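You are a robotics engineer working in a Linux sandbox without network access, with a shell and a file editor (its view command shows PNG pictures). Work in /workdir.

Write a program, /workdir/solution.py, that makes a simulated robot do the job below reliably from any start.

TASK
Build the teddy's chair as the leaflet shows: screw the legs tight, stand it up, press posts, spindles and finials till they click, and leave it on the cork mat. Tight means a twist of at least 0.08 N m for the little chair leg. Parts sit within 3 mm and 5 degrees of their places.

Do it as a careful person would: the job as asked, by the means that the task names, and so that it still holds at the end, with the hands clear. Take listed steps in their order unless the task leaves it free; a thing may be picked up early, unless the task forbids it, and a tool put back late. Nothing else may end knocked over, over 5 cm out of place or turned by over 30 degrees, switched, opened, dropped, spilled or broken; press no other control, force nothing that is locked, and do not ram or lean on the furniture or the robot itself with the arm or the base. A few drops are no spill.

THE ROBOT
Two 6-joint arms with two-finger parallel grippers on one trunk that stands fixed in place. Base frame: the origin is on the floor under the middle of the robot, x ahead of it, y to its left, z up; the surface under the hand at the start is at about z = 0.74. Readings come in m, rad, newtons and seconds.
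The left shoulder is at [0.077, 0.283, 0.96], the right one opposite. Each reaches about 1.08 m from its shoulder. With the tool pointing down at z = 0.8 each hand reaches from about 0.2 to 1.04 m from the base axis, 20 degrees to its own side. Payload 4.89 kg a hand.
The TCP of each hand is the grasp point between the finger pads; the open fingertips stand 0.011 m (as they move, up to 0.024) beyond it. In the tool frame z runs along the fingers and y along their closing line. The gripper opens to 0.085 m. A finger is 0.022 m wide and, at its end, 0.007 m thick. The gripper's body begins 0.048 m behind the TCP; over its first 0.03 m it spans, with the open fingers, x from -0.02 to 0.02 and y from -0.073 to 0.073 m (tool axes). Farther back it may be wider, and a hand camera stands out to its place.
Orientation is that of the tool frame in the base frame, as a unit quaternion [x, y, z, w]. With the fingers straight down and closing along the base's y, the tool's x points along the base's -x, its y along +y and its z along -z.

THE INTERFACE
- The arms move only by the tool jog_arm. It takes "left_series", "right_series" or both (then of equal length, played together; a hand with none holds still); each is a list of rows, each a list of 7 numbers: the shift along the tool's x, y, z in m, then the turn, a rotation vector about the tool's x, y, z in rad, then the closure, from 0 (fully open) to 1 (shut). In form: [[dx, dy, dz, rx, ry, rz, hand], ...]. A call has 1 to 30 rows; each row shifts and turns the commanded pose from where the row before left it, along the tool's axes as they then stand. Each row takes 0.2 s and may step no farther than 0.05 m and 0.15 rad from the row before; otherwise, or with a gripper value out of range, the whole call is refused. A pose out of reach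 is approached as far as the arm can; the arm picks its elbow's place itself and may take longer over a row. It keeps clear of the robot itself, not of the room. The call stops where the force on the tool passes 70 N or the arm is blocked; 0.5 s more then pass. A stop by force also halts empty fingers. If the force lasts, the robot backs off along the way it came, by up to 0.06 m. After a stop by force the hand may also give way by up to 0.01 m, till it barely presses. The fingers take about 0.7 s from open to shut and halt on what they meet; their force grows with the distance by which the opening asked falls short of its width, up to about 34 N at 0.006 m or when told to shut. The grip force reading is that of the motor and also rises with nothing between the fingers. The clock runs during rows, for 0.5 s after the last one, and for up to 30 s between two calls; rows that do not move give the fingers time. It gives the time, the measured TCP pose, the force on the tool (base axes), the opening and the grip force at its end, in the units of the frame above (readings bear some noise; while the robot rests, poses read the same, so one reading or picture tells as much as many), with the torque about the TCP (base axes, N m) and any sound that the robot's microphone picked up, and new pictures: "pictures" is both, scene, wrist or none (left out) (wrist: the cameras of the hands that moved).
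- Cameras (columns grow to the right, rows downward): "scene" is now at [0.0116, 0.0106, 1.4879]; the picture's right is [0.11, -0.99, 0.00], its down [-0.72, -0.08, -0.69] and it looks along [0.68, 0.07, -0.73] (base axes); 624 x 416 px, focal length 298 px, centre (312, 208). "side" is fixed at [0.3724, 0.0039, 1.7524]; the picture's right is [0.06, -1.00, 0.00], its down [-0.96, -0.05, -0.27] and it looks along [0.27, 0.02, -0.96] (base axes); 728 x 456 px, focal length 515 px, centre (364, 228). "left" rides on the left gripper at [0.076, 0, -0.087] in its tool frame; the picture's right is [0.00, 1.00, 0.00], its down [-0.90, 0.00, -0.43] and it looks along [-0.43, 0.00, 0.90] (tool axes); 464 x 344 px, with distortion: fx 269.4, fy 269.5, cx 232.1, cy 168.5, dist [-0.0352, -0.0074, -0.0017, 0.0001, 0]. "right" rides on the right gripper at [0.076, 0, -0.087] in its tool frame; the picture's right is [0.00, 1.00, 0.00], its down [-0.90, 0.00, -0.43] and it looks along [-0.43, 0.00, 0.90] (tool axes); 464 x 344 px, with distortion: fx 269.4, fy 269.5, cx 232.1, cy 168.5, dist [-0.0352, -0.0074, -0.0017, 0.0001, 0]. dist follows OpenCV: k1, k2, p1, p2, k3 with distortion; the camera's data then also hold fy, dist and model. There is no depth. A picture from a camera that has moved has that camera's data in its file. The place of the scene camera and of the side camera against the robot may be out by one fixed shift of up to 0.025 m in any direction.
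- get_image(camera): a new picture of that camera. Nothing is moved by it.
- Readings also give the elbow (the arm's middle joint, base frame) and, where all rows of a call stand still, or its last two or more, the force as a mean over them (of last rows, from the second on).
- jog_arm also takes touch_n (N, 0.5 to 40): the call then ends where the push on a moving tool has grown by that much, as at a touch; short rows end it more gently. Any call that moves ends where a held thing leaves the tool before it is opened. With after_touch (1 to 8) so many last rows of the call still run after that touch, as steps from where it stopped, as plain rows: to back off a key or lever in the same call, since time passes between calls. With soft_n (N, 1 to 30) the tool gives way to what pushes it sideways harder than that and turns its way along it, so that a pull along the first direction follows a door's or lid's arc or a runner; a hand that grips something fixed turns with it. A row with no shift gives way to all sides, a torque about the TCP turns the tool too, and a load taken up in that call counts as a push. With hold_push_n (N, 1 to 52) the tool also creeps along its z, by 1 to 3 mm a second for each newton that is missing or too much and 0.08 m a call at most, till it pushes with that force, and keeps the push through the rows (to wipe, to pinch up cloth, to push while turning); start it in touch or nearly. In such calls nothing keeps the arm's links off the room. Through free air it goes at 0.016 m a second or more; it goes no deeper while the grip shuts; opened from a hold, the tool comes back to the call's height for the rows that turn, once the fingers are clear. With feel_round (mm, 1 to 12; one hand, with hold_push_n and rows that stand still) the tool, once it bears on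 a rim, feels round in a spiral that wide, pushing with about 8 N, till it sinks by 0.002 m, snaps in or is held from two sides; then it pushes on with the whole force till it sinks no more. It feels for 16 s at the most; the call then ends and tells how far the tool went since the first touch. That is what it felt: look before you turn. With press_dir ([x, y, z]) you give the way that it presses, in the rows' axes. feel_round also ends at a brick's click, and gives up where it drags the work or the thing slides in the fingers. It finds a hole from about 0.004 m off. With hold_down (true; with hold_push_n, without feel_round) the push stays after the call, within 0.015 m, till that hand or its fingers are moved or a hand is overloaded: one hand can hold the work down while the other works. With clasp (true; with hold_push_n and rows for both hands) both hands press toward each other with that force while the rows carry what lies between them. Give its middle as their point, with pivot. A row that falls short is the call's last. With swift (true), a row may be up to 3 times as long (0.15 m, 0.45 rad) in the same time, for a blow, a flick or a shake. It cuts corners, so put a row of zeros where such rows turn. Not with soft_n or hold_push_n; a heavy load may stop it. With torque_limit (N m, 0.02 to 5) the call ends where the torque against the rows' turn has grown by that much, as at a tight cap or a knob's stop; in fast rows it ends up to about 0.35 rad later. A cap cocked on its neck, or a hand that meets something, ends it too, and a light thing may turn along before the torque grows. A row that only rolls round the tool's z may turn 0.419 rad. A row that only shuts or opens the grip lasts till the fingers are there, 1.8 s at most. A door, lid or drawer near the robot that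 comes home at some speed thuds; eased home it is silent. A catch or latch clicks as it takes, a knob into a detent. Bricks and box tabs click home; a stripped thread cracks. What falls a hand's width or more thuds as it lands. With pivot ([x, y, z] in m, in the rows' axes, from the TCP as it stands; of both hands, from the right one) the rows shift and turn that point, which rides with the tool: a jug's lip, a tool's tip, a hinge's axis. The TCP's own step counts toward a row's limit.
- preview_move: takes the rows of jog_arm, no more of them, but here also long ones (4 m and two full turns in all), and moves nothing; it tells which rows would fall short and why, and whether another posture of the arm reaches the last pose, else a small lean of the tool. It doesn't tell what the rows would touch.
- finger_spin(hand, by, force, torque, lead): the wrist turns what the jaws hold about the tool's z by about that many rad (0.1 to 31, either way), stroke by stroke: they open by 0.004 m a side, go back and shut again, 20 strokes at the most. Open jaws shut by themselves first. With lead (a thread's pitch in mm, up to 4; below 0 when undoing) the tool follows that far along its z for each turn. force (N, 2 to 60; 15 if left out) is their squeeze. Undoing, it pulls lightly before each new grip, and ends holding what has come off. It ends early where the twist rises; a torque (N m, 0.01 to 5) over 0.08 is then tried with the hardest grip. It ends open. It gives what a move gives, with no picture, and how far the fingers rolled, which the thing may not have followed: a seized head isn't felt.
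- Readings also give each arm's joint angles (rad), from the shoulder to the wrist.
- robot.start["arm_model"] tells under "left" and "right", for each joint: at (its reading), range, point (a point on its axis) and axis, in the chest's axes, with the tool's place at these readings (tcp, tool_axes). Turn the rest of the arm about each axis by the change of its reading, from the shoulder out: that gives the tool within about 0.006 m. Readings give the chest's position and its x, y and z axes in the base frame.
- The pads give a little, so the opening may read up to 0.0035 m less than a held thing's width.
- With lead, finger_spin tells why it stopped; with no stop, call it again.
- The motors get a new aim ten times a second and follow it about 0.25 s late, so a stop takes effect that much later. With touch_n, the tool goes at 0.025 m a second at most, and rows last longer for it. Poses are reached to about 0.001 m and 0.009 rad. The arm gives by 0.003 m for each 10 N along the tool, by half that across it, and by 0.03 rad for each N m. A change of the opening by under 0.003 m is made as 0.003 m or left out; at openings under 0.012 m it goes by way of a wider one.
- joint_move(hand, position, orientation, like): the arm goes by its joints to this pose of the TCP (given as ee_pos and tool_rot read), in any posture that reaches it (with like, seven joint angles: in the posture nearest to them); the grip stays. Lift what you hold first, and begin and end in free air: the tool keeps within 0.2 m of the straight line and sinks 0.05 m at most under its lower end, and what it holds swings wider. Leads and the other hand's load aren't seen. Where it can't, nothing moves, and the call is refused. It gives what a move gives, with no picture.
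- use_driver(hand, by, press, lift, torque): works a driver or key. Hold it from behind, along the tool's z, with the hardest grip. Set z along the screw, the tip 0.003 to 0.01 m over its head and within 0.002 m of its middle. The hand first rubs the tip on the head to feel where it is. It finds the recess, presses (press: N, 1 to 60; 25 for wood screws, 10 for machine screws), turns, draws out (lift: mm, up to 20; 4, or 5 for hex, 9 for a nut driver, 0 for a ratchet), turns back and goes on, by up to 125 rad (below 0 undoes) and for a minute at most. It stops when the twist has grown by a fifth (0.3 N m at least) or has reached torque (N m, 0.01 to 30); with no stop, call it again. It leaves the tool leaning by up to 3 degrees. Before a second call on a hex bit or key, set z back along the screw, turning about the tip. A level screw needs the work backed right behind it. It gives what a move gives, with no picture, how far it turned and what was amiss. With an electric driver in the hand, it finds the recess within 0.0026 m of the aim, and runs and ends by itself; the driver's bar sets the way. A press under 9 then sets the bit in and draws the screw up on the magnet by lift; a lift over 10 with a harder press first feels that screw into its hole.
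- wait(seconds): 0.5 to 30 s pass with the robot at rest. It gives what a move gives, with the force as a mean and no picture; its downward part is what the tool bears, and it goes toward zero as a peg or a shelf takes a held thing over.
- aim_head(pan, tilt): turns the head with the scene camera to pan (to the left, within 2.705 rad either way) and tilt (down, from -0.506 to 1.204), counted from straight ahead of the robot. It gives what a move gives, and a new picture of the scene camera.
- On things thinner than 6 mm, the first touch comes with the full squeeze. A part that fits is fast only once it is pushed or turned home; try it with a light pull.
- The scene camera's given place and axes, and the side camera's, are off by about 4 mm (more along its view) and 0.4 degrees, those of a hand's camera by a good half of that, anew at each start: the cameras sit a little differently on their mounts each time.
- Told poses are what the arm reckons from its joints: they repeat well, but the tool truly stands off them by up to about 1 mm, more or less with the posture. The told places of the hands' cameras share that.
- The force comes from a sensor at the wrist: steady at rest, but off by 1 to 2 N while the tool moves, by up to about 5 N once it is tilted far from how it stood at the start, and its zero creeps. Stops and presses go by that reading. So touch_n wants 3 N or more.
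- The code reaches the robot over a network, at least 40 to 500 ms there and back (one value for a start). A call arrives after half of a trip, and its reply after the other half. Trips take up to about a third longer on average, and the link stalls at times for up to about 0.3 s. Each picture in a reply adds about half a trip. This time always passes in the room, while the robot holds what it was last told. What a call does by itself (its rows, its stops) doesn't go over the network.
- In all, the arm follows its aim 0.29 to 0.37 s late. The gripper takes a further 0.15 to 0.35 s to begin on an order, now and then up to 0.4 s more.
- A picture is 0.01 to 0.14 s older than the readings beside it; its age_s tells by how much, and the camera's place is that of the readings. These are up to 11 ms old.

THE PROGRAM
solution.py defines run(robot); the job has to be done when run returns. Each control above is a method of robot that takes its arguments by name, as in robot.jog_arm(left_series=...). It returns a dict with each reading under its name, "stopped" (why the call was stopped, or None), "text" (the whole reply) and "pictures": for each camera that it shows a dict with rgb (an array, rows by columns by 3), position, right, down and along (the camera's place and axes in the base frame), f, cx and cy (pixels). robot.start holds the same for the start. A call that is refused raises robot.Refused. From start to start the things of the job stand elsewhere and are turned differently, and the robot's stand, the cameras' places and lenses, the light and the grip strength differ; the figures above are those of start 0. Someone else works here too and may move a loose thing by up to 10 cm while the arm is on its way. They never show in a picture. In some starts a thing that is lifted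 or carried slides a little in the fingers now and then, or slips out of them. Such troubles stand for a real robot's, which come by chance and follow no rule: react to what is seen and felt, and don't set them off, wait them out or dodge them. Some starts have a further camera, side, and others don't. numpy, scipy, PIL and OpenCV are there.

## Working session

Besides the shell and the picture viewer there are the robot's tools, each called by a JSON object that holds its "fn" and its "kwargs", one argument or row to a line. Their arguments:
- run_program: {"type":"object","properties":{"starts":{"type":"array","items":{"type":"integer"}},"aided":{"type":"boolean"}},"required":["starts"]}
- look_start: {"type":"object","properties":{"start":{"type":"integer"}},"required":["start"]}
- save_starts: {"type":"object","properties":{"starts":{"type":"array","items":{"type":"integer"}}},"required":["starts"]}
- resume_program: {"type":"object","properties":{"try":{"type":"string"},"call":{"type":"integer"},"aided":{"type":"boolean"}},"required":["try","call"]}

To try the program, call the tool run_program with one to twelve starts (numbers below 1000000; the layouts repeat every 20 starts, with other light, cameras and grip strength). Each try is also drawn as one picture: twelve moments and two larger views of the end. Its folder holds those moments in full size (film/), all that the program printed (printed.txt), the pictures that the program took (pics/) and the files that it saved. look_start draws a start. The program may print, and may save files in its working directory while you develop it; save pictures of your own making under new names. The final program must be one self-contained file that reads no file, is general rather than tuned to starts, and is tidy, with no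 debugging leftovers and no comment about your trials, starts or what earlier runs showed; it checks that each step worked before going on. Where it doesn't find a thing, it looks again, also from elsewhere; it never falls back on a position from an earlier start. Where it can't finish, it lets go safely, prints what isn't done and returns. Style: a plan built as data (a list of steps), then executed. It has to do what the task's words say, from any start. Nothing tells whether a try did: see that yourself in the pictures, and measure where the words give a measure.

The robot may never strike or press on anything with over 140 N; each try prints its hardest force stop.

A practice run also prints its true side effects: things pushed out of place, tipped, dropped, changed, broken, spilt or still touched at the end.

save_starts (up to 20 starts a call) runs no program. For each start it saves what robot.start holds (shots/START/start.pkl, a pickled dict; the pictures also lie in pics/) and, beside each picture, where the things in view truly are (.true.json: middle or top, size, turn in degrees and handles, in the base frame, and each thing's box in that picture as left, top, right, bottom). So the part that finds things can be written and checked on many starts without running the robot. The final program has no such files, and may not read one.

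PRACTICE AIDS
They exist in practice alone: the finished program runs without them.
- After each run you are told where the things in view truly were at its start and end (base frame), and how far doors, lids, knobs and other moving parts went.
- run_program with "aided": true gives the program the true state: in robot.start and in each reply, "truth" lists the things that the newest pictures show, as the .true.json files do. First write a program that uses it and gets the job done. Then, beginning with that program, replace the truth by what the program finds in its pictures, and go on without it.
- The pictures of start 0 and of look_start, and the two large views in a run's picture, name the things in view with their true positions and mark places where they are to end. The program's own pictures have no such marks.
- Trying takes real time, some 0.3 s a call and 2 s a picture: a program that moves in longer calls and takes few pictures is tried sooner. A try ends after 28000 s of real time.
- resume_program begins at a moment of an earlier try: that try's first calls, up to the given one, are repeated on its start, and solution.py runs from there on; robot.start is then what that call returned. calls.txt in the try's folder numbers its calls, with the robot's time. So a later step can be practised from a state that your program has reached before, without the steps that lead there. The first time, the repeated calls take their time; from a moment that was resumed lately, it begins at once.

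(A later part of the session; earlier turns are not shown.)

```bash
cd /workdir && sed -n 990,1480p solution.py
```

```text
        Part(ARM_POST, "right", (-25, 60, 0, 180), (-35, -66, 0, -90)),
        Part(ARM_POST, "right", (-25, -60, 0, 180), (-35, 66, 0, 90)),
        Part(ARMREST, "left", (-45, 20, 8, 90), (6.5, 66, 60, 0)),
        Part(ARMREST, "left", (45, -68, 8, 0), (6.5, -66, 60, 0)),
        Part(SPINDLE, "right", (33, 60, 0, 180), (58, -32, 0, 90)),
        Part(SPINDLE, "right", (33, -60, 0, 180), (58, 0, 0, 90)),
        Part(SPINDLE, "right", (60, 0, 0, 180), (58, 32, 0, 90)),
        Part(RAIL, "right", (-90, 0, 0, 90), (58, 0, 125, 90)),
        Part(FINIAL, "left", (-98, -45, 0, 180), (58, 66, 151, 0)),
        Part(FINIAL, "left", (-98, 45, 0, 180), (58, -66, 151, 0)),
    ]


# ---------------------------------------------------------------- knowing the table

PARKING_HEIGHT = 1.08


def shows_seat(fit):
    """Whether a fit of the chair is good, both as a whole and along the seat's rim."""
    return min(fit.share, fit.shares[0]) > 0.45 and fit.share + fit.shares[0] > 1.05


def fit_tipped(view, model, guess):
    """Fits a chair that has tipped a little, as it does with a foot off the mat."""
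    frames = [guess.turned("xy", tilt[:2]) for tilt in grid(4, 4, 0, step=2)]
    frame, _ = search_outline([view], model, frames, grid(15 * MM, 15 * MM, 0, step=1.5 * MM))
    return fit_outline([view], model, frame, (0, 1, 3, 4, 5), (3, 2, 1.5, 1.2))


class Bench:
    """What is known of the things on the table, and how the hands get about among them."""

    def __init__(self, robot):
        self.body = Body(robot)
        self.left, self.right = Arm(self.body, "left"), Arm(self.body, "right")
        self.arms = {"left": self.left, "right": self.right}
        self.parts = kit()
        self.trays, self.mat, self.seat, self.leaflet = {}, None, None, None
        self.standing, self.place = False, None

    def other(self, arm):
        return self.right if arm is self.left else self.left

    def holder_of(self, part):
        return next((arm for arm in self.arms.values() if arm.load is part), None)

    def frame_of(self, part):
        arm = self.holder_of(part)
        if arm:
            return arm.tool @ arm.held
        if part.fitted:
            return (self.seat @ OTHER_FACE if self.standing and part.kind is LEG else self.seat) @ part.home
        return part.stray or self.trays[part.tray] @ part.slot

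    def parts_on_seat(self):
        return [part for part in self.parts if part.fitted and (part.kind is not LEG or not self.standing)]

    def solids(self, but=()):
        """The parts whose places are known, as shapes with frames."""
        return [(part.kind.shape, self.frame_of(part)) for part in self.parts if not part.lost and part not in but]

    def seat_solid(self):
        return SEAT_FACE if self.standing else SEAT_UNDERSIDE, self.seat

    def floors(self):
        return [(TABLE_TOP, Frame()), (MAT, self.mat), *((TRAY, tray) for tray in self.trays.values())]

    def backdrop(self):
        return [(LEAFLET_STAND, self.leaflet @ LEAFLET_SLANT)]

    def front(self):
        """The x of the trays' near ends, a little behind the table's edge."""
        return min(tray.origin[0] for tray in self.trays.values()) - TRAY_SIZE[0] / 2

    def chair_model(self):
        members = self.parts_on_seat()
        return Model([(self.seat_solid()[0], Frame())] + [(part.kind.shape, part.home) for part in members],
                     self.solids([part for part in self.parts if part.fitted]))

    def skyline(self):
        """The height of the highest thing that stands on the table."""
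        return max(self.seat.origin[2], *(part.kind.extent(self.frame_of(part))[1] for part in self.parts
                                          if not part.lost and not self.holder_of(part)))

    def clear_height(self, arm):
        """The height at which the hand and its load pass over everything, even if trouble has swung the load."""
        below = [FINGER_REACH]
        if arm.load:
            below.append(arm.load.kind.length * bool(arm.misses))
            below += [-arm.load.kind.extent(Frame(axes=axes) @ arm.held)[0]
                      for axes in (arm.tool.axes, pointing_down())]
        return self.skyline() + max(below) + 20 * MM

    def spare_spot(self, arm):
        """A free place on the table, beside this hand's tray."""
        return (self.trays[arm.side] @ Frame(mm(-10, arm.sign * 180, 0))).at_height(TABLE)

    def park(self, arm):
        """Gets a hand out of the way; with a part in it, it stays over the table."""
        if arm.load:
            spot = self.spare_spot(arm).at_height(self.clear_height(arm)).origin
            place, height = arm.within_reach(Frame(spot, pointing_down(arm.bearing(spot)))), 0.0
        else:
            place, height = Frame([0.5, arm.sign * 0.5, PARKING_HEIGHT], pointing_down()), PARKING_HEIGHT
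        if not arm.has_chair and not arm.is_at(place):
            arm.travel(place, max(height, self.clear_height(arm) if self.seat else 0))

    def go(self, arm, target):
        self.park(self.other(arm))
        arm.travel(target, self.clear_height(arm))

    def look_from(self, arm, place):
        self.go(arm, place)
        return arm.look()

    def low_route(self, arm, target, bow):
        """A bowed way to the target on which the hand and its load just pass over everything."""
        kind, solids = arm.load.kind, [*self.floors(), *self.backdrop(), self.seat_solid(), *self.solids([arm.load])]
        load, girth = arm.held(kind.line()), np.median(kind.shape.half) + 18 * MM
        stations = arm.route(target, bow)
        apart = np.abs(np.subtract.outer(*[np.arange(len(stations))] * 2))
        for _ in range(2):
            hands, radii = zip(*(arm.balls(station, arm.opening) for station in stations))
            loads = np.array([station(load) for station in stations]) - UP * (kind.slack - girth)
            heights = [station.origin[2] for station in stations] + lift_needed(
                solids, np.concatenate([hands, loads], axis=1), np.r_[radii[0] + 12 * MM, [girth] * len(load)])
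            heights[[0, -1]] = np.maximum(heights[[0, -1]], [arm.tool.origin[2], target.origin[2]])
            heights = np.max(heights - apart * 38 * MM, axis=1)
            stations = [arm.within_reach(station.at_height(height)) for station, height in zip(stations, heights)]
        return stations

    def carry(self, arm, target):
        """Takes the load there no higher than need be, so that it does not fall far if it slips."""
        self.park(self.other(arm))
        route = min((self.low_route(arm, target, bow) for bow in mm(0, 45, -45, 90)),
                    key=lambda stations: sum(station.origin[2] - TABLE - arm.load.kind.hold for station in stations))
        arm.move(*route, target)

    def survey(self):
        """Finds the mat and the trays roughly, with the head camera."""
        self.park(self.left)
        self.park(self.right)
        for pan, tilt in ((0.0, 0.85), (0.2, 0.7), (-0.2, 1.0)):
            view = View(self.body.do("aim_head", pan=pan, tilt=tilt)["pictures"]["scene"])
            chart = Map(view, np.array([0.7, 0, TABLE + 10 * MM]), np.array([0.3, 0.75]), 4 * MM)
            middle = chart.seen & np.all(np.abs(chart.points[..., :2] - [0.72, 0]) < [0.2, 0.55], axis=-1)
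            blue, green = (tint - np.median(tint[middle]) for tint in tints(chart.rgb))
            mat, share = match_rectangle(chart, (green < -0.14) & (blue < -0.15), MAT_SIZE)
            shares = [share]
            for arm in (self.left, self.right):
                side = arm.sign * (chart.points[..., 1] - mat.origin[1]) > 0
                tray, share = match_rectangle(chart, (blue > 0.35) & (green < blue) & side, TRAY_SIZE)
                self.trays[arm.side] = tray.at_height(TRAY_TOP)
                shares.append(share)
            if min(shares) > 0.4:
                self.mat = mat.at_height(MAT_TOP)
                self.seat = self.mat.raised(SEAT_THICKNESS)
                behind = Frame(mat.origin + mm(250, 60, 0)).at_height(TABLE)
                self.leaflet = find_level([view], LEAFLET_MODEL, behind, 150 * MM, 24).frame
                return
        raise Trouble("the mat and the trays are not to be seen")

    def view_seat(self, arm, aside=0):
        place = self.seat.shifted(mm(0, aside, 0)).at_height(max(self.clear_height(arm), 1.0 + 0.06 * self.standing))
        return self.look_from(arm, arm.within_reach(Frame(place.origin, pointing_down(arm.bearing(place.origin)))))

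    def find_seat(self, arm):
        """Looks for the seat all about where it was, from one place after another; gives the view."""
        model, level = self.chair_model(), Frame.level(self.seat.origin, self.seat.yaw)
        for aside in (0, 90, -90):
            view = self.view_seat(arm, aside)
            guesses = [find_level([view], model, level.turned("z", yaw), 130 * MM, 46).frame for yaw in (0, 90)]
            fits = [find_level([view], model, guess.turned("z", flip), 6 * MM, 2, FLOATING)
                    for guess in guesses for flip in (0, 180)]
            if self.standing:
                fits += [fit_tipped(view, model, fit.frame.at_height(level.origin[2])) for fit in fits]
            fit = max(fits, key=lambda found: found.share + found.shares[0] / 2 - 0.2 * (found.frame.tilt > 0.01))
            if shows_seat(fit):
                self.seat = fit.frame.at_height(level.origin[2])
                if self.standing:
                    self.see_stance(arm, view)
                return view
        raise Trouble("the seat is not to be seen")

    def see_stance(self, arm, view):
        """Sees, from two more sides, whether the standing chair is level and on top of the mat."""
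        views = [view, *(self.view_seat(arm, aside) for aside in (70, -70))]
        fit = fit_outline(views, self.chair_model(), self.seat, range(6), (4, 3, 2, 1.5, 1.2))
        if shows_seat(fit):
            level = Frame.level(fit.frame.origin, fit.frame.yaw).at_height(MAT_TOP + SEAT_HEIGHT)
            self.seat = level if fit.frame.tilt < 1.3 and level.distance_to(fit.frame) < 2.5 * MM else fit.frame

    def calibrate(self, side):
        """Finds how a hand camera truly sits, from views of the seat's holes all round."""
        arm = self.arms[side]
        arm.aim_opening(FULL_OPENING)
        views, sights = [self.find_seat(arm)], []
        for yaw, height in ((-70, 190), (-120, 95), (0, 95), (120, 95), (70, 190)):
            axes = pointing_down(arm.bearing(self.seat.origin) + yaw)
            arm.travel(arm.within_reach(Frame(self.seat.origin + mm(0, 0, height), axes)), 0.0)
            view = arm.look()
            seat = find_level([view], Model.of(SEAT_UNDERSIDE), self.seat, 15 * MM, 2, FLOATING).frame
            for k, hole in enumerate(LEG_HOLES * [1, 1, 0], 1):
                fit = fit_outline([view], Model.of(SEAT_UNDERSIDE, groups=slice(k, k + 1)), seat, SHIFT, (2.5, 1.5))
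                if fit.shares[0] > 0.8:
                    sights.append((view, hole, view.project(fit.frame(hole))))
            views.append(view)
        check(len(sights) >= 12, "too few of the seat's holes were seen")

        def unpack(values):
            mount = Frame(CAMERA_PLACE + values[:3], CAMERA_AXES @ Rotation.from_rotvec(values[3:6]).as_matrix())
            return mount, self.seat @ Frame.level([*values[6:8], 0], np.degrees(values[8]))

        def misses(values):
            mount, seat = unpack(values)
            errors = [view.project(seat(hole), view.tool @ mount) - pixel for view, hole, pixel in sights]
            return np.r_[np.ravel(errors), values[:3] * 0.2 / (2 * MM), values[3:6] * 0.2 / 0.005]

        result = least_squares(misses, np.zeros(9), loss="soft_l1", f_scale=0.3, x_scale=MM)
        check(np.percentile(np.abs(result.fun), 80) < 0.6, "the views of the seat do not agree")
        arm.mount, self.seat = unpack(result.x)
        for view in views:
            view.camera = view.tool @ arm.mount
        fit = find_level(views, Model.of(MAT), self.mat, 60 * MM, 6)
        if fit.share > 0.3:
            self.mat = fit.frame
        self.leaflet = find_level(views, LEAFLET_MODEL, self.leaflet, 45 * MM, 4).frame

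    def find_tray(self, side):
        arm = self.arms[side]
        for aside in (0, 80, -80):
            tray = self.trays[side]
            view = self.look_from(arm, arm.within_reach(Frame(tray(mm(0, aside, 240)), pointing_down(tray.yaw, -15))))
            chart = Map(view, tray.origin, 0.25, 2.5 * MM)
            blue, green = tints(chart.rgb)
            warm = np.percentile(blue[chart.seen], 35)
            tray, _ = match_rectangle(chart, (blue > warm + 0.35) & (green - blue < 0.4), TRAY_SIZE)
            fit = find_level([view], Model.of(TRAY, self.solids()), tray, 12 * MM, 4)
            if fit.share > 0.5:
                self.trays[side] = fit.frame
                return
        raise Trouble(f"the {side} tray is not to be seen")

    def follow_seat(self, arm, view):
        """Tells whether the view shows the seat about where it was; if not, looks for it."""
        fit = find_level([view], self.chair_model(), self.seat, 10 * MM, 6)
        if shows_seat(fit):
            self.seat = fit.frame
        else:
            self.find_seat(arm)
        return shows_seat(fit)


# ---------------------------------------------------------------- spotting a part in pictures

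NEUTRAL = 0.2

# Where a part may be: its middle, the way along it, and the evidence for that.
Lead = namedtuple("Lead", "evidence centre lengthwise")


class Scan:
    """A view with the known things struck out, in which to look for a part of one kind.

    The turned parts are paler than what they lie on, and the flat ones redder.
    """

    def __init__(self, view, kind, parts, seat, floors, backdrop):
        self.view, self.kind, self.seat, self.eye = view, kind, seat, view.camera.origin
        drop = (self.eye[2] - TABLE) / np.maximum(-view.all_rays[..., 2], 0.05)
        self.range = np.percentile(drop[view.clear], 30)
        blur = max(1.0, 0.4 / self.range)
        glow = cv2.GaussianBlur(np.log(view.rgb + 16) @ ([0.5, 0, 0.5] if kind.round else [1.6, 0, -0.6]), (0, 0), blur)
        self.slope = (np.gradient(glow, axis=1) + 1j * np.gradient(glow, axis=0)) * blur
        ground = self.eye + drop[..., None] * view.all_rays
        margin, printed = ([(shape, frame @ Frame(mm(x, 0, 0))) for shape, frame in backdrop] for x in (6, 50))
        self.free = view.clear & in_sight(parts, ground, self.eye, MM) & in_sight(printed, ground, self.eye, 8 * MM)
        struck = np.uint8(~self.free)
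        for shape, frame in (seat, *floors, *backdrop, *margin):
            for depth in (0, shape.top - shape.bottom):
                rim = np.rint(view.project(frame(shape.rim - UP * depth))).astype(np.int32)
                cv2.polylines(struck, [rim], True, 1, 3)
        self.struck = struck > 0
        self.near = (ground[..., 0] > min(frame.origin[0] for _, frame in floors) - 0.27) & (ground[..., 0] < 1.2)
        table = self.free & (np.abs(ground[..., 0] - seat[1].origin[0]) < 0.2) & (np.abs(ground[..., 1]) < 0.62)
        table &= in_sight([seat, *floors], ground, self.eye, 5 * MM)
        blue, green = (tint - np.median(tint[table if table.any() else view.clear])
                       for tint in tints(cv2.GaussianBlur(view.rgb, (0, 0), 0.8)))
        if kind.round:
            self.wood = (blue > -0.2) & (blue < 0.42) & (np.abs(green) < 0.2)
        else:
            self.wood = (blue < -0.2) & (green < -0.08)

    @staticmethod
    def flank(slope, struck, inward):
        """How much a slope looks like the part's edge, given the way into the part: 0 to 1."""
        rise = np.maximum((slope * np.conj(inward)).real, 0)
        return np.where(struck, NEUTRAL, rise ** 4 / (np.abs(slope) ** 2 + 0.02 ** 2) ** 2)

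    @cached_property
    def bars(self):
        """Pairs of rays through places where wood lies between two parallel edges."""
        height, width = self.struck.shape
        side, ball = int(np.hypot(height, width)), self.kind is FINIAL
        ratings = []
        for degrees in range(0, 180, 5):
            onto = cv2.getRotationMatrix2D((width / 2, height / 2), degrees, 1)
            onto[:, 2] += (side - width) / 2, (side - height) / 2
            layers = [self.flank(self.slope, self.struck, way * np.exp(1j * np.radians(degrees))) for way in (1j, -1j)]
            layers = cv2.warpAffine(np.dstack([*layers, self.wood & self.free]).astype(np.float32), onto, (side, side))
            rating = []
            for scale in self.view.focal[0] / self.range * 1.2 ** np.arange(-2, 4):
                length = int((0.1 if ball else 0.35) * self.kind.length * scale) * 2 + 1
                upper, lower, wood = cv2.split(cv2.blur(layers, (length, 1)))
                half = int(round(self.kind.girth * scale))
                rating.append(np.minimum(np.roll(upper, half, 0), np.roll(lower, -half, 0)) * wood)
            ratings.append(cv2.warpAffine(np.max(rating, axis=0), cv2.invertAffineTransform(onto), (width, height)))
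        rating = (np.mean(ratings, axis=0) if ball else np.max(ratings, axis=0)) * self.near
        bars = []
        while len(bars) < 4 and rating.max() > 0.22:
            row, column = np.unravel_index(np.argmax(rating), rating.shape)
            angle = np.radians(5 * np.argmax([layer[row, column] for layer in ratings]))
            run = np.array([np.cos(angle), np.sin(angle)])
            bars.append(self.view.rays([column, row] + np.outer((0, 10), run)))
            reach = self.view.focal[0] / self.range * np.array([self.kind.length / 2, 2 * self.kind.girth])
            cv2.ellipse(rating, (int(column), int(row)), reach.astype(int).tolist(), np.degrees(angle), 0, 360, 0, -1)
        return bars

    def evidence(self, centres, axes, share=1.0):
        """How much the picture speaks for, or against, this share of a part with these middles and axes."""
        view, kind = self.view, self.kind
        rays = unit(centres - self.eye)
        steps = np.linspace(-0.45, 0.45, 12) * kind.length * share
        if kind is FINIAL:
            angles = np.linspace(0, np.pi, len(steps), endpoint=False)[:, None]
            first = unit(np.cross(rays, view.camera.axes[:, 1]))[:, None]
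            axes, steps = first * np.cos(angles) + np.cross(rays[:, None], first) * np.sin(angles), 0 * steps
        else:
            axes = axes[:, None]
        points = centres[:, None] + steps[:, None] * axes
        across = np.cross(axes, rays[:, None])
        middle, *flanks = (view.project(points + side * kind.girth * unit(across)) for side in (0, 1, -1))
        sides = [self.flank(view.read(self.slope, flank), view.read(self.struck, flank),
                            np.exp(1j * np.angle((middle - flank) @ [1, 1j]))) for flank in flanks]
        seen = view.read(self.free, middle) * in_sight([self.seat], points, self.eye) * np.linalg.norm(across, axis=-1)
        count = np.maximum(seen.sum(axis=1), 1e-3)
        left, right, wood = (np.sum(seen * values, axis=1) / count for values in (*sides, view.read(self.wood, middle)))
        return (np.sqrt(left * right) * wood - NEUTRAL) * seen.mean(axis=1)


def follow_bar(scans, source, bar, floors):
    """The likeliest place of a part that one scan shows as this bar."""
    kind, (ray, beside) = source.kind, bar
    heights = np.arange(TABLE + 4 * MM, source.seat[1].origin[2] + 0.1, 3 * MM)
    leans = np.radians([0] if kind is FINIAL else np.arange(-80, 81, 5))
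    sideways = unit(beside - (beside @ ray) * ray)
    centres = np.repeat(source.eye + np.outer((heights - source.eye[2]) / min(ray[2], -0.05), ray), len(leans), axis=0)
    axes = np.tile(np.outer(np.cos(leans), sideways) + np.outer(np.sin(leans), ray), (len(heights), 1))

    def best(centres, axes, share):
        ends = centres[:, None] + np.linspace(-0.5, 0.5, 5)[:, None] * share * kind.length * axes[:, None]
        gap = np.min([shape.distance(frame.local(ends)) for shape, frame in floors], axis=(0, 2)) - kind.girth
        evidence = sum(scan.evidence(centres, axes, share) for scan in scans)
        evidence -= np.clip(gap / 0.15, 0, 0.2) + np.maximum(-gap - 8 * MM, 0) / 0.02 + 0.05 * np.abs(axes[:, 2])
        k = np.argmax(evidence)
        return Lead(evidence[k], centres[k], axes[k])

    lead = best(centres, axes, 0.6)
    for _ in range(2):
        shifts = np.outer(np.linspace(-0.35, 0.35, 29) * kind.length, lead.lengthwise)
        lead = best(lead.centre + shifts, np.tile(lead.lengthwise, (len(shifts), 1)), 1.0)
        steps = grid(1, 1, 1, step=1)
        shifts, turns = np.repeat(steps, len(steps), axis=0), np.tile(steps, (len(steps), 1))
        lead = best(lead.centre + 1.2 * MM * shifts, unit(lead.lengthwise + 0.03 * turns), 1.0)
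    if kind is FINIAL:
        return lead._replace(lengthwise=UP)
    beyond = lead.centre + np.outer((-0.8, 0.8), kind.length * lead.lengthwise)
    going_on = sum(scan.evidence(beyond, np.tile(lead.lengthwise, (2, 1)), 0.4) for scan in scans)
    return lead._replace(evidence=lead.evidence - max(*going_on, 0))


def fit_freely(views, kind, frame, blinds):
    """Fits a part that lies about where this frame puts it, trying the attitudes that look alike."""
    model, free = Model.of(kind.shape, blinds), range(5 if kind.round else 6)
    shifts = grid(*(2 * MM + 0.1 * kind.length * kind.lengthwise), step=2 * MM)

    def shifted(guess):
        return search_outline(views, model, [guess], shifts @ guess.axes.T)

    fits = []
    for found, _ in sorted((shifted(frame @ attitude) for attitude in kind.attitudes), key=lambda pair: -pair[1])[:4]:
        found, _ = shifted(fit_outline(views, model, found, free, (3, 2)).frame)
        fit = fit_outline(views, model, found, free, (3, 2, 1.5, 1.2))
        fits.append((rate_outline(views, model, fit.frame, np.zeros((1, 3)))[0] + fit.share, fit))
    return max(fits, key=lambda rated: rated[0])[1]


def varied_views(views, point, count=3):
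    """A few of the views that show this point large and from different sides."""
    rays = {view: unit(point - view.camera.origin) for view in views}
    chosen = [min(views, key=lambda view: view.pixel_size(point))]
    while len(chosen) < min(count, len(views)):
        chosen.append(max(views, key=lambda view: min(np.linalg.norm(rays[view] - rays[other]) for other in chosen)
                          / view.pixel_size(point) ** 2))
    return chosen


def sightings(scans, floors, backdrop, blinds):
    """Fits of the part at the few places that the scans speak most for, leaving out what is only printed."""
    kind, fits = scans[0].kind, []
    leads = sorted((follow_bar(scans, scan, bar, floors) for scan in scans for bar in scan.bars),
                   key=lambda lead: -lead.evidence)
    while leads and leads[0].evidence > 0.05 and len(fits) < 4:
        lead = leads[0]
        leads = [other for other in leads if np.linalg.norm(other.centre - lead.centre) > 25 * MM]
        views = [scan.view for scan in scans if scan.evidence(lead.centre[None], lead.lengthwise[None])[0] > 0.05]
        if views and clearance(backdrop, lead.centre) > kind.girth / 2:
            frame = kind.along(lead.centre, lead.lengthwise)
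            fits.append(fit_freely(varied_views(views, lead.centre), kind, frame, blinds))
    return fits


# ---------------------------------------------------------------- looking for a part that went astray

class Finder(Bench):
    """Looks for lost parts."""

    def chair_holder(self):
        return next((arm for arm in self.arms.values() if arm.has_chair), None)

    def free_arms(self):
        return [arm for arm in self.arms.values() if not arm.load and not arm.has_chair]

    def nearest_arm(self):
        return max(self.free_arms(), key=lambda arm: arm.sign * self.seat.origin[1])

    def obstacles(self, near, but=()):
        """What stands about near this point, the other hand included where it has the chair."""
        solids = [self.seat_solid(), *self.solids(but)]
        solids += [(HAND_SHAPE, arm.tool) for arm in self.arms.values() if arm.has_chair]
        return [(shape, frame) for shape, frame in solids if shape.distance(frame.local(near)) < 0.4]

    def lookouts(self, arm, swing):
        """Places from which the hand sees its half of the table: two toward the chair, and then the rest."""
        seat, tray = (frame.at_height(TABLE).origin for frame in (self.seat, self.trays[arm.side]))
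        aside = mm(0, arm.sign, 0)
        for point, yaw, pitch in ((seat + 60 * aside, -80, 5), (seat, -15, 12), (tray - 30 * aside, 0, -15),
                                  (tray - 140 * aside - mm(90, 0, 0), 0, -15), (tray + mm(240, 0, 0), 0, 10),
                                  (tray + 200 * aside, 0, -15)):
            place = outlook(point, arm.sign * (yaw + swing), pitch, 0.46)
            place = arm.within_reach(place.at_height(max(place.origin[2], self.clear_height(arm))))
            if arm.reaches(place):
                yield place

    def sockets(self, part):
        """The empty slots and holes that the part could have fallen into."""
        twins = [twin for twin in self.parts if twin.kind is part.kind]
        return ([self.trays[twin.tray] @ twin.slot for twin in twins if twin.fitted or twin.stray]
                + [self.seat @ twin.home.raised(3 * MM * (not part.kind.stands)) for twin in twins if not twin.fitted])

    def spot_on_chair(self, kind, views, blinds):
        """Fits a flat part on the seat or across the armrests, where its colour does not give it away."""
        views = varied_views([view for view in views if view.shows(self.seat.origin)] or views, self.seat.origin, 4)
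        attitudes = [kind.spun("x", roll) for roll in ((0, 90) if kind is RAIL else (0,))]
        frames = [self.seat.raised(level - kind.extent(attitude)[0]).turned("z", yaw) @ attitude
                  for level in (0, ARMREST_HEIGHT + ARMREST_SHAPE.top) for attitude in attitudes
                  for yaw in range(0, 180, 3)]
        frame, _ = search_outline(views, Model.of(kind.shape), frames, grid(90 * MM, 90 * MM, 0, step=2.5 * MM))
        return fit_freely(views, kind, frame, blinds)

    def suspects(self, part):
        """Looks all over the table; gives the frames at which the part may be, the likeliest first."""
        if not self.chair_holder():
            self.follow_seat(self.nearest_arm(), self.view_seat(self.nearest_arm()))
        views = [self.look_about(arm, place) for arm in self.free_arms()
                 for place in self.lookouts(arm, (0, -40, 40)[part.hunts % 3])]
        part.hunts += 1
        self.leaflet = find_level(views, LEAFLET_MODEL, self.leaflet, 30 * MM, 4).frame
        kind, seat, floors, others = part.kind, self.seat_solid(), self.floors(), self.solids([part])
        blinds = [seat, *others, *floors[2:]]
        scans = [Scan(view, kind, others, seat, floors[1:], self.backdrop()) for view in views]
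        fits = sightings(scans, [seat, *floors], self.backdrop(), blinds)
        if not kind.round:
            fits.append(self.spot_on_chair(kind, views, blinds))
        for socket in self.sockets(part):
            centre = socket(kind.shape.centre)
            showing = [view for view in views
                       if view.shows(centre) and in_sight(blinds, centre, view.camera.origin, -MM)]
            if showing:
                fits.append(fit_outline(varied_views(showing, centre), Model.of(kind.shape, blinds), socket, range(3)))
```

```bash
cd /workdir && sed -n 1480,1930p solution.py
```

```text
                fits.append(fit_outline(varied_views(showing, centre), Model.of(kind.shape, blinds), socket, range(3)))
        fits.sort(key=lambda fit: -fit.share)
        return [fit.frame for fit in fits[:4] if fit.share > 0.4]

    def vantages(self, part, frame):
        """A hand and two places, well apart, from which it sees much of the part from nearby."""
        line, lengthwise = frame(part.kind.line()), frame.axes @ part.kind.lengthwise
        centre = line.mean(axis=0)
        obstacles, options = self.obstacles(centre, [part]), []
        solids = obstacles + self.floors() + self.backdrop()
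        nearest = max(0.14, 1.15 * part.kind.length)
        for arm, yaw, pitch in itertools.product(self.free_arms(), range(0, 360, 30), (-15, 5, 25)):
            for distance in nearest * 1.25 ** np.arange(7):
                place = outlook(centre, yaw, pitch, distance)
                if arm.reaches(place) and arm.room(solids, place, FULL_OPENING, self.descent(arm, place)) > 15 * MM:
                    eye = place(CAMERA_PLACE)
                    seen = in_sight(obstacles, line, eye, -MM).mean()
                    merit = seen ** 2 / (distance + 2 * arm.crossing(place.origin))
                    options.append((merit, arm, place, np.cross(unit(eye - centre), lengthwise)))
                    break
        pairs = [(min(a[0], b[0]) * min(np.linalg.norm(np.cross(a[3], b[3])), 0.7), a[1], [a[2], b[2]])
                 for a, b in itertools.combinations(options, 2) if a[1] is b[1]]
        return max(pairs, key=lambda pair: pair[0], default=(0, None, []))[1:]

    def descent(self, arm, place, height=0.0, step=25 * MM):
        """The shifts through which the hand comes down to this place, from this height at least."""
        top = arm.within_reach(place.at_height(max(place.origin[2], self.clear_height(arm), height)))
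        return np.linspace(0, 1, 2 + int(top.distance_to(place) / step))[:, None] * (top.origin - place.origin)

    def look_about(self, arm, place):
        arm.aim_opening(FULL_OPENING)
        return self.look_from(arm, place)

    def look_closely(self, part, frame):
        arm, places = self.vantages(part, frame)
        if not places:
            return Fit(frame, 0.0, ())
        views = [self.look_about(arm, place) for place in places]
        fit = fit_freely(views, part.kind, frame, self.obstacles(frame.origin, [part]) + self.floors()[2:])
        return fit if self.may_lie_at(part, fit.frame) else fit._replace(share=0.0)

    def may_lie_at(self, part, frame):
        """Whether the part would be over the table there, borne by something, and not inside it."""
        centre, line, girth = frame(part.kind.shape.centre), frame(part.kind.line()), part.kind.girth
        solids = [self.seat_solid(), *self.solids([part]), *self.floors(), *self.backdrop()]
        return (centre[0] > self.front() - 0.15 and clearance(self.backdrop(), centre) > girth / 2
                and clearance(solids, centre) > -2 * MM and clearance(solids, line) < girth + 9 * MM)

    def search(self, part):
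        """Gives the frame of a part that has strayed. A doubtful sighting counts only after several hunts."""
        kind = part.kind
        fit = None if part.lost else self.look_closely(part, part.stray)
        if not fit or fit.share < 0.6:
            part.lost, fits = True, [fit] if fit else []
            for frame in self.suspects(part):
                fits.append(self.look_closely(part, frame))
                if fits[-1].share > 0.72:
                    break
            fit = max(fits, key=lambda found: found.share, default=None)
            check(fit and fit.share > max(0.48, 0.72 - 0.06 * part.hunts), f"the {kind.name} is not to be found")
        frame = kind.likest(fit.frame, Frame())
        if kind.stands and frame.tilt < (8 if kind.round else 2.5):
            frame = Frame.level(frame(kind.shape.centre) - kind.shape.centre, frame.yaw)
        part.stray, part.lost = frame, False
        return frame


# ---------------------------------------------------------------- carrying the chair

class Mover(Finder):
    """Takes the chair by one of its parts and sets it down elsewhere."""

    def lift_chair(self, arm, height):
        if not arm.has_chair:
            arm.has_chair, arm.held = True, arm.tool.inverse() @ self.seat
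        arm.slide(UP * height, 5 * MM)

    def lower_chair(self, arm, place):
        """Lowers the chair, which hangs a little over this place, until it rests."""
        check(arm.lower_to((place @ arm.held.inverse()).origin[2] - 12 * MM, pace=2 * MM), "the chair found no rest")
        self.seat = place

    def carry_chair(self, arm, place, height=30 * MM):
        self.lift_chair(arm, height)
        arm.move(place.raised(height) @ arm.held.inverse(), pace=10 * MM, swing=0.05)
        self.lower_chair(arm, place)

    def release_chair(self, arm):
        arm.has_chair = False
        arm.grip(arm.opening + 20 * MM)
        arm.back_off(90 * MM)

    def handles(self):
        """Grips on the back posts, in the seat's frame: from above, or aslant where the rail covers them."""
        members, grips = self.parts_on_seat(), []
        for post in (part for part in members if part.kind is BACK_POST):
            outward = np.degrees(np.arctan2(*post.home.origin[1::-1]))
            if any(part.kind is RAIL for part in members):
                others = [(part.kind.shape, part.home) for part in members if part is not post]
                slanted = (Frame(post.home(mm(0, 0, 90)), pointing_down(outward + side, 60)).backed(12 * MM)
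                           for side in (90, -90, 125, -125))
                grips += [grip for grip in slanted if hand_fits(others, grip, BACK_POST.width + 10 * MM)]
            else:
                grips += [Frame(post.home(mm(0, 0, 120)), pointing_down(outward + side)) for side in (90, -90)]
        return grips

    def take_chair(self, arm, place):
        """Grips the standing chair so that this hand can carry it to the place."""
        grips = [grip for grip in self.handles()
                 if arm.reaches(self.seat @ grip) and arm.reaches(place.raised(30 * MM) @ grip)]
        check(grips, "the chair offers the hand nothing to lift it by")
        grip = max(grips, key=lambda grip: arm.sign * self.seat(grip.origin)[1]
                   - 0.1 * MM * abs(arm.posture(self.seat @ grip).twist))
        arm.aim_opening(BACK_POST.width + 14 * MM)
        view = self.look_from(arm, arm.within_reach((self.seat @ grip).backed(70 * MM)))
        check(self.follow_seat(arm, view), "the chair has moved")
        arm.move(arm.within_reach((self.seat @ grip).backed(52 * MM)), pace=0.02)
        check(not arm.creep_to(self.seat @ grip, touch=3), "something is in the way of the hand")
        arm.settle(self.seat @ grip)
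        check(abs(arm.grip(0) - BACK_POST.width) < 2.5 * MM, "the hand did not get a good hold of the chair")

    def draw_chair_aside(self, points):
        """Moves the chair as far from these points as there is room for, and keeps hold of it."""
        feet = np.concatenate([LEG.line() + leg.home.origin for leg in self.parts[:4]])
        chair = self.seat(np.r_[OTHER_FACE(feet), SEAT_FACE.rim])
        solids = self.floors()[2:] + self.backdrop() + self.solids([p for p in self.parts if p.fitted or p.stray])
        shifts = [shift for shift in grid(0.08, 0.2, 0, step=0.01)
                  if np.min(chair[:len(feet), 0]) + shift[0] > self.mat.origin[0] - 0.16
                  and clearance(solids, chair + np.linspace(0.5, 1, 3)[:, None, None] * shift) > 18 * MM]

        def merit(shift):
            room = SEAT_FACE.distance(self.seat.local(points - shift) * [1, 1, 0] - UP * MM)
            return np.minimum(room, 0.08).mean() + 0.02 * abs(shift[1]) - 0.05 * np.linalg.norm(shift)

        shift = max(shifts, key=merit, default=np.zeros(3))
        arm = self.left if shift[1] > 0 else self.right
        self.take_chair(arm, self.seat.shifted(shift))
        self.carry_chair(arm, self.seat.shifted(shift))

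    def border(self, chair, shifts=np.zeros((1, 3))):
        """How far within the mat's edge the feet of the standing chair are, so shifted."""
        feet = self.mat.local(chair(LEG_HOLES * [1, 1, 0] - UP * SEAT_HEIGHT) + shifts[:, None])[..., :2]
        return (MAT_SIZE / 2 - np.abs(feet)).min(axis=(1, 2))

    def standing_place(self):
        """Where on the mat the arms reach the standing chair for what is left to do, its back toward the robot."""
        parts = [part for part in self.parts[4:] if not part.fitted or part.kind is BACK_POST]
        shifts, places = grid(60 * MM, 60 * MM, 0, step=5 * MM), []
        for yaw in range(145, 190, 5):
            chair = Frame.level(self.mat.origin + UP * SEAT_HEIGHT, yaw)
            spare = np.min([self.arms[part.tray].spare_reach(
                chair(part.home.origin) + UP * (part.kind.hold + part.kind.lead + 22 * MM) + shifts)
                for part in parts], axis=0)
            merit = self.border(chair, shifts) + 3 * np.minimum(spare - 14 * MM, 0) - abs(yaw - 165) * 0.2 * MM
            places.append((merit.max(), chair.shifted(shifts[np.argmax(merit)])))
        return max(places, key=lambda place: place[0])[1]

    def find_place(self):
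        """Looks for the mat anew, as someone may have moved it, and chooses the chair's place on it."""
        arm, model = self.nearest_arm(), Model.of(MAT, [self.seat_solid(), *self.solids()])
        for swing in (0, -40, 40):
            views = [self.look_about(arm, place) for place in itertools.islice(self.lookouts(arm, swing), 2)]
            fit = find_level(views, model, self.mat, 110 * MM, 24)
            if fit.share > 0.42:
                self.mat = fit.frame
                break
        self.place = self.standing_place()

    def is_in_place(self):
        return (self.seat.distance_to(self.place) < 30 * MM and self.seat.angle_to(self.place) < 15
                and self.border(self.seat)[0] > min(8 * MM, self.border(self.place)[0] - 4 * MM))

    def put_chair_back(self):
        """Returns the standing chair to its place on the mat, if it is off it and can be lifted."""
        arm = self.chair_holder()
        if not arm:
            if not self.standing or self.is_in_place() or not self.handles():
                return
            self.find_place()
            if self.is_in_place():
                return
            arm = self.nearest_arm()
            self.take_chair(arm, self.place)
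        self.park(self.other(arm))
        self.carry_chair(arm, self.place)
        self.release_chair(arm)


# ---------------------------------------------------------------- getting a part into a hand

# Grip is the tool's frame in the part's; withdrawal the shift after which the rise over everything is free.
Grasp = namedtuple("Grasp", "cost arm grip opening withdrawal rise")
PAD = 11 * MM
HOP = UP * 6 * MM


def across(kind, side, way, pitch=0):
    """Tool axes, in the part's frame, for a hand that comes from this side, and the width it meets."""
    ahead = way * kind.lengthwise
    closing = np.cross(-side, ahead)
    width = 2 * (kind.shape.half[0] if kind.round else kind.shape.half @ np.abs(closing))
    return np.c_[ahead, closing, -side] @ turn("y", pitch), width


def sides(kind, first, step):
    return Rotation.from_rotvec(np.radians(np.arange(0, 360, step))[:, None] * kind.lengthwise).apply(first)


def side_holds(kind, way, pitch):
    """Costs and places of the TCP, along the part and along the tool's x and z, for pads that cross it."""
    cos, sin = np.cos(np.radians(pitch)), np.sin(np.radians(abs(pitch)))
    for spot, depth in itertools.product(kind.spots - kind.middle, mm(3, 4, 5.5, 7.5, 10)):
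        tip = (depth - PAD * sin) / cos
        contact = PAD / cos + min(PAD / cos, tip / sin if pitch else 1.0)
        if min(kind.length / 2 - abs(spot) + contact / 2, contact) > 4.5 * MM:
            yield (12 * MM / depth + abs(spot) / 0.1,
                   spot + way * np.sign(pitch) * (PAD / cos - contact / 2), 0.0, tip - FINGER_REACH)


def end_holds(kind, way, pitch):
    """The same for pads that lie along one end of the part."""
    usual = kind.shape.top - kind.hold + FINGER_REACH / 2 if kind.round else 40 * MM
    for inset, aside in itertools.product((*mm(6, 14, 26), usual), mm(0, 7, -7)):
        if 4 * MM < inset < kind.length / 2 + 5 * MM:
            yield (1 + 8 * MM / inset + abs(aside) / (5 * MM),
                   way * np.sign(pitch) * (inset - kind.length / 2), aside, -FINGER_REACH / 2)


def grips_on(kind, frame):
    """Grips on a part that is at this frame, each with a cost and the width to be gripped."""
    top = kind.nearest_side(frame.axes[2] * [1, 1, not kind.round] + 1e-9)
    for side, way, pitch in itertools.product(sides(kind, top, 12 if kind.round else 90), (1, -1), range(-90, 91, 15)):
        axes, width = across(kind, side, way, pitch)
        lean = 180 - Frame(axes=frame.axes @ axes).tilt
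        if lean < 78 and abs(frame.axes[2] @ axes[:, 1]) < 0.75 and (way > 0 or abs(pitch) < 90):
            holds = [*side_holds(kind, way, pitch)] if abs(pitch) < 80 else []
            holds += end_holds(kind, way, pitch) if abs(pitch) > 50 else []
            for cost, along, x, z in holds:
                origin = kind.shape.centre + along * kind.lengthwise + axes @ [x, 0, z]
                cost += lean / 25 + max(0, lean - 48) / 3 + min(abs(pitch), 90 - abs(pitch)) / 45
                yield cost, Frame(origin, axes), width


def can_meet(given, opening, taking, width):
    """Whether two hands can have these grips on a part at once, roughly square to each other."""
    return (-0.35 < taking.axes[:, 2] @ given.axes[:, 2] < 0.55
            and gap_between(given, opening, taking, width + 18 * MM) > 2 * MM)


def usual_taking(kind, given, opening):
    """The usual grip, or one a little off it, that a second hand can take while the first has this one."""
    shifts = mm([0, 0, 0], [0, 0, 4], [0, 0, 9.5]) if kind.round else np.outer((0, 7, -7, 14, -14), mm(1, 0, 0))
    facing = kind.spun("z", np.degrees(np.arctan2(*given.axes[1::-1, 2]))) if kind.round else Frame()
    grips = (facing @ like @ kind.grip.shifted(shift) for shift in shifts for like in kind.likenesses())
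    return next((grip for grip in grips if can_meet(given, opening, grip, kind.width)), None)


def passing_taking(kind, given, opening):
    """A grip across a round part that a second hand can take, and from which it can pass it back."""
    if not kind.round:
        return None
    for spot, side in itertools.product(kind.spots, sides(kind, unit(given.axes[:, 1] * [1, 1, 0]), 90)):
        axes, width = across(kind, side, -1)
        grip = Frame(spot * kind.lengthwise + side * FINGER_REACH / 2, axes)
        if can_meet(given, opening, grip, width) and usual_taking(kind, grip, width):
            return grip
    return None


def taking_grip(kind, given, opening):
    return usual_taking(kind, given, opening) or passing_taking(kind, given, opening)


def passes(kind, grip, width):
    """How many times the part changes hands on the way from this grip to the usual one; 3 if it cannot."""
    if kind.is_usual(grip):
        return 0
    return 1 if usual_taking(kind, grip, width) else 2 if passing_taking(kind, grip, width) else 3


def shoves(kind, frame):
    """Ways to shove a part: the point of its skin to push at, the direction, how far, and where it then lies."""
    centre, lengthwise = frame(kind.shape.centre), frame.axes @ kind.lengthwise
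    if kind is FINIAL or abs(lengthwise[2]) > 0.9:
        contacts = [(0.0, turn("z", yaw)[:, 0]) for yaw in range(0, 360, 45)]
    else:
        ahead = unit(lengthwise * [1, 1, 0])
        contacts = [(-0.5, ahead), (0.5, -ahead)]
        contacts += itertools.product((-0.45, -0.25, 0, 0.25, 0.45), np.outer((1, -1), np.cross(UP, ahead)))
    for (share, way), distance in itertools.product(contacts, mm(18, 40)):
        lever = share * kind.length * lengthwise
        moment, inertia = np.cross(lever, way)[2], kind.length ** 2 / 12
        impulse = distance / (inertia + moment ** 2)
        axes = turn("z", np.degrees(impulse * moment)) @ frame.axes
        after = Frame(centre + impulse * inertia * way - axes @ kind.shape.centre, axes)
        yield centre + lever - way * kind.girth * (abs(share) < 0.5), way, distance, after


class Handler(Mover):
    """Takes parts up, from their slots or from wherever they have come to lie."""

    def fetch(self, part):
        """Gets the part into a hand in the usual grip, unless it turns out to be in its place."""
        for _ in range(14):
            arm = self.holder_of(part)
            if arm or part.fitted:
                self.put_chair_back()
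            if part.fitted or arm and arm.holds_properly() and self.can_fit(arm, part):
                return
            if (arm and arm.misses < 3 and not arm.holds_properly()
                    and taking_grip(part.kind, arm.held.inverse(), arm.opening)):
                self.hand_over(arm)
            elif arm:
                self.lay_aside(arm)
            elif part.stray:
                self.retrieve(part)
            else:
                self.pick(part)
        raise Trouble(f"the {part.kind.name} does not come to hand")

    def can_fit(self, arm, part):
        over = self.seat(part.home.origin) + UP * (part.kind.hold + part.kind.lead)
        return arm.side == part.tray or arm.spare_reach(over) > 12 * MM

    def grip_for(self, part):
        """The part's usual grip, as nearly as the wrist can turn to it; the jaws then turn the part."""
        twist = self.arms[part.hand].posture(self.frame_of(part) @ part.kind.grip).twist
        return part.kind.grip.turned("z", twist - np.clip(twist, -ROLL_RANGE, ROLL_RANGE))

    def locate(self, part, grip):
        """Looks at the part from above this grip and gives its frame, or None if it is not there."""
        arm, kind = self.arms[part.hand], part.kind
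        above = self.frame_of(part) @ grip.at_height(max(kind.shape.top + 45 * MM, 110 * MM))
        view = self.look_from(arm, arm.within_reach(above))
        tray = self.trays[part.tray]
        fit = fit_outline([view], Model.of(TRAY, self.solids()), tray)
        if fit.share > 0.6:
            self.trays[part.tray] = fit.frame
        guess = self.frame_of(part)
        blinds = self.obstacles(guess.origin, [part]) + self.floors()[2:]
        fit = find_level([view], Model.of(kind.shape, blinds), guess, 6 * MM, 0 if kind.round else 6)
        if fit.share < 0.45:
            return None
        return guess if kind.round and guess.distance_to(fit.frame) < 1.5 * MM else fit.frame

    def pick(self, part):
        """Takes a part from its slot."""
        arm, kind, grip = self.arms[part.hand], part.kind, self.grip_for(part)
        arm.aim_opening(kind.width + 18 * MM)
        frame = self.locate(part, grip)
        if frame is None:
            tray = self.trays[part.tray]
            self.find_tray(part.tray)
            if tray.distance_to(self.trays[part.tray]) < 4 * MM:
                part.stray, part.lost = self.frame_of(part), True
            return
        arm.move(frame @ grip.at_height(max(kind.shape.top, kind.hold) + FINGER_REACH + 8 * MM), pace=0.025)
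        check(not arm.lower_to((frame @ grip).origin[2], touch=6, pace=4 * MM),
              f"something is in the way of the {kind.name}")
        arm.settle(frame @ grip)
        width = arm.grip(0)
        check(abs(width - kind.width) < 2.5 * MM, f"the hand did not get a good hold of the {kind.name}")
        arm.take_hold(part, frame, kind.grip)
        arm.slide(UP * 24 * MM, 6 * MM)

    def let_go(self, arm, part):
        top = part.kind.extent(self.frame_of(part))[1]
        arm.grip(arm.opening + 14 * MM)
        arm.load = None
        arm.slide(UP * max(top + FINGER_REACH + 12 * MM - arm.tool.origin[2], 20 * MM), 20 * MM)

    def retrieve(self, part):
        """Finds a part that has strayed and takes it up as it lies, or else makes room for that."""
        frame, slot = self.search(part), self.trays[part.tray] @ part.slot
        if self.standing and part.kind.is_at(frame, self.seat @ part.home):
            part.fitted = True
            return
        if part.kind.round and part.kind.is_at(frame, slot):
            frame = slot
        line = frame(part.kind.line())
        grasp = self.plan_grasp(part, frame)
        under = self.seat.local(line)
        by_chair = (self.standing and not self.chair_holder() and under[:, 2].mean() < -SEAT_THICKNESS
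                    and SEAT_FACE.distance(under * [1, 1, 0]).min() < 60 * MM)
        twins = [twin for twin in self.parts if twin.kind is part.kind and not twin.fitted and not twin.stray]
        if grasp:
            self.take_up(part, frame, grasp)
        elif by_chair and self.handles():
            self.draw_chair_aside(line)
        elif by_chair and twins:
            part.slot, twins[0].slot, part.stray, twins[0].stray = twins[0].slot, part.slot, None, frame
        else:
            self.nudge(part, frame)

    def pusher(self, solids, point, way, distance):
        """A cost, a hand, its frame and its shift with which the shut fingers push this point so far that way."""
        heading = np.degrees(np.arctan2(way[1], way[0]))
        leans = sorted(itertools.product((0, 20, -20, 40, -40, 60, 75), (0, 15, -15, 30, -30)), key=np.linalg.norm)
        for (pitch, roll), run_up, yaw in itertools.product(leans, mm(17, 50, 90), range(0, 360, 30)):
            axes = pointing_down(heading + yaw, pitch) @ turn("x", roll)
            rise = np.abs(axes[2]) @ [PAD, 7 * MM, 0] - 2.5 * MM
            tool = Frame(point - run_up * way + UP * rise, axes).backed(FINGER_REACH)
            push = (run_up + distance - 9 * MM) * way
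            if all(hand_fits(solids, tool.shifted(shift), 0.0) for shift in np.linspace(push, 0 * push, 6)):
                for arm in sorted(self.free_arms(), key=lambda arm: arm.crossing(tool.origin)):
                    if (arm.reaches(tool) and arm.reaches(tool.shifted(push))
                            and arm.room(solids, tool, 0.0, np.r_[[push], self.descent(arm, tool)]) >= 0):
                        return np.hypot(pitch, roll) / 15 + run_up / 0.03, arm, tool, push
        return None

    def plan_nudge(self, part, frame):
        """The push after which the part can best be taken, or at least lies more in the open."""
        kind, line = part.kind, frame(part.kind.line())
        solids = self.obstacles(line[0], [part]) + self.floors() + self.backdrop()
        walls = [solid for solid in solids if box_corners(*solid)[:, 2].max() > kind.extent(frame)[0] + 3 * MM]
        options = []
        for point, way, distance, after in shoves(kind, frame):
            pusher = self.pusher(solids, point, way, distance)
            if pusher:
                ending = after(kind.line())
                grasp = self.plan_grasp(part, after, 14)
                jams = clearance(walls, np.linspace(line, ending, 4)) < min(clearance(walls, line), kind.girth) - 2 * MM
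                falls = clearance(solids, ending.mean(axis=0) - UP * (kind.girth + 15 * MM)) > 12 * MM
                room = np.mean([min(clearance(walls, point), 40 * MM) for point in ending])
                cost = (grasp.cost if grasp else 30) + 20 * jams + 12 * falls - room / (5 * MM)
                options.append((cost + pusher[0] + max(self.front() - ending[:, 0].min(), 0) / (3 * MM), *pusher[1:]))
        check(options, f"the {kind.name} lies where no hand gets at it")
        return min(options, key=lambda option: option[0])[1:]

    def nudge(self, part, frame):
        """Pushes a part that no hand can take as it lies."""
        arm, tool, push = self.plan_nudge(part, frame)
        arm.aim_opening(0.0)
        self.go(arm, tool.raised(45 * MM))
        arm.settle(tool.raised(45 * MM), tolerance=MM)
        for each in self.arms.values():
            each.dead_ends.append(tool)
        part.lost = True
        if arm.creep_to(tool, touch=3.5, pace=2.5 * MM):
            arm.slide(UP * 2 * MM, 2 * MM)
        arm.slide(push, 2.5 * MM, touch_n=8)
        arm.move(tool.raised(3 * MM), tool.raised(45 * MM), pace=8 * MM)

    def plan_grasp(self, part, frame, limit=np.inf):
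        """The best way, of those that cost less than limit, to take the part as it lies."""
        kind, line = part.kind, frame(part.kind.line(24))
        centre, lengthwise = line.mean(axis=0), frame.axes @ kind.lengthwise
        floors, obstacles = self.floors(), self.obstacles(centre, [part]) + self.backdrop()
        if centre[2] > self.seat.origin[2]:
            floors.append(obstacles.pop(0))
        snug = min(clearance(obstacles, line), kind.girth) - 2.5 * MM
```

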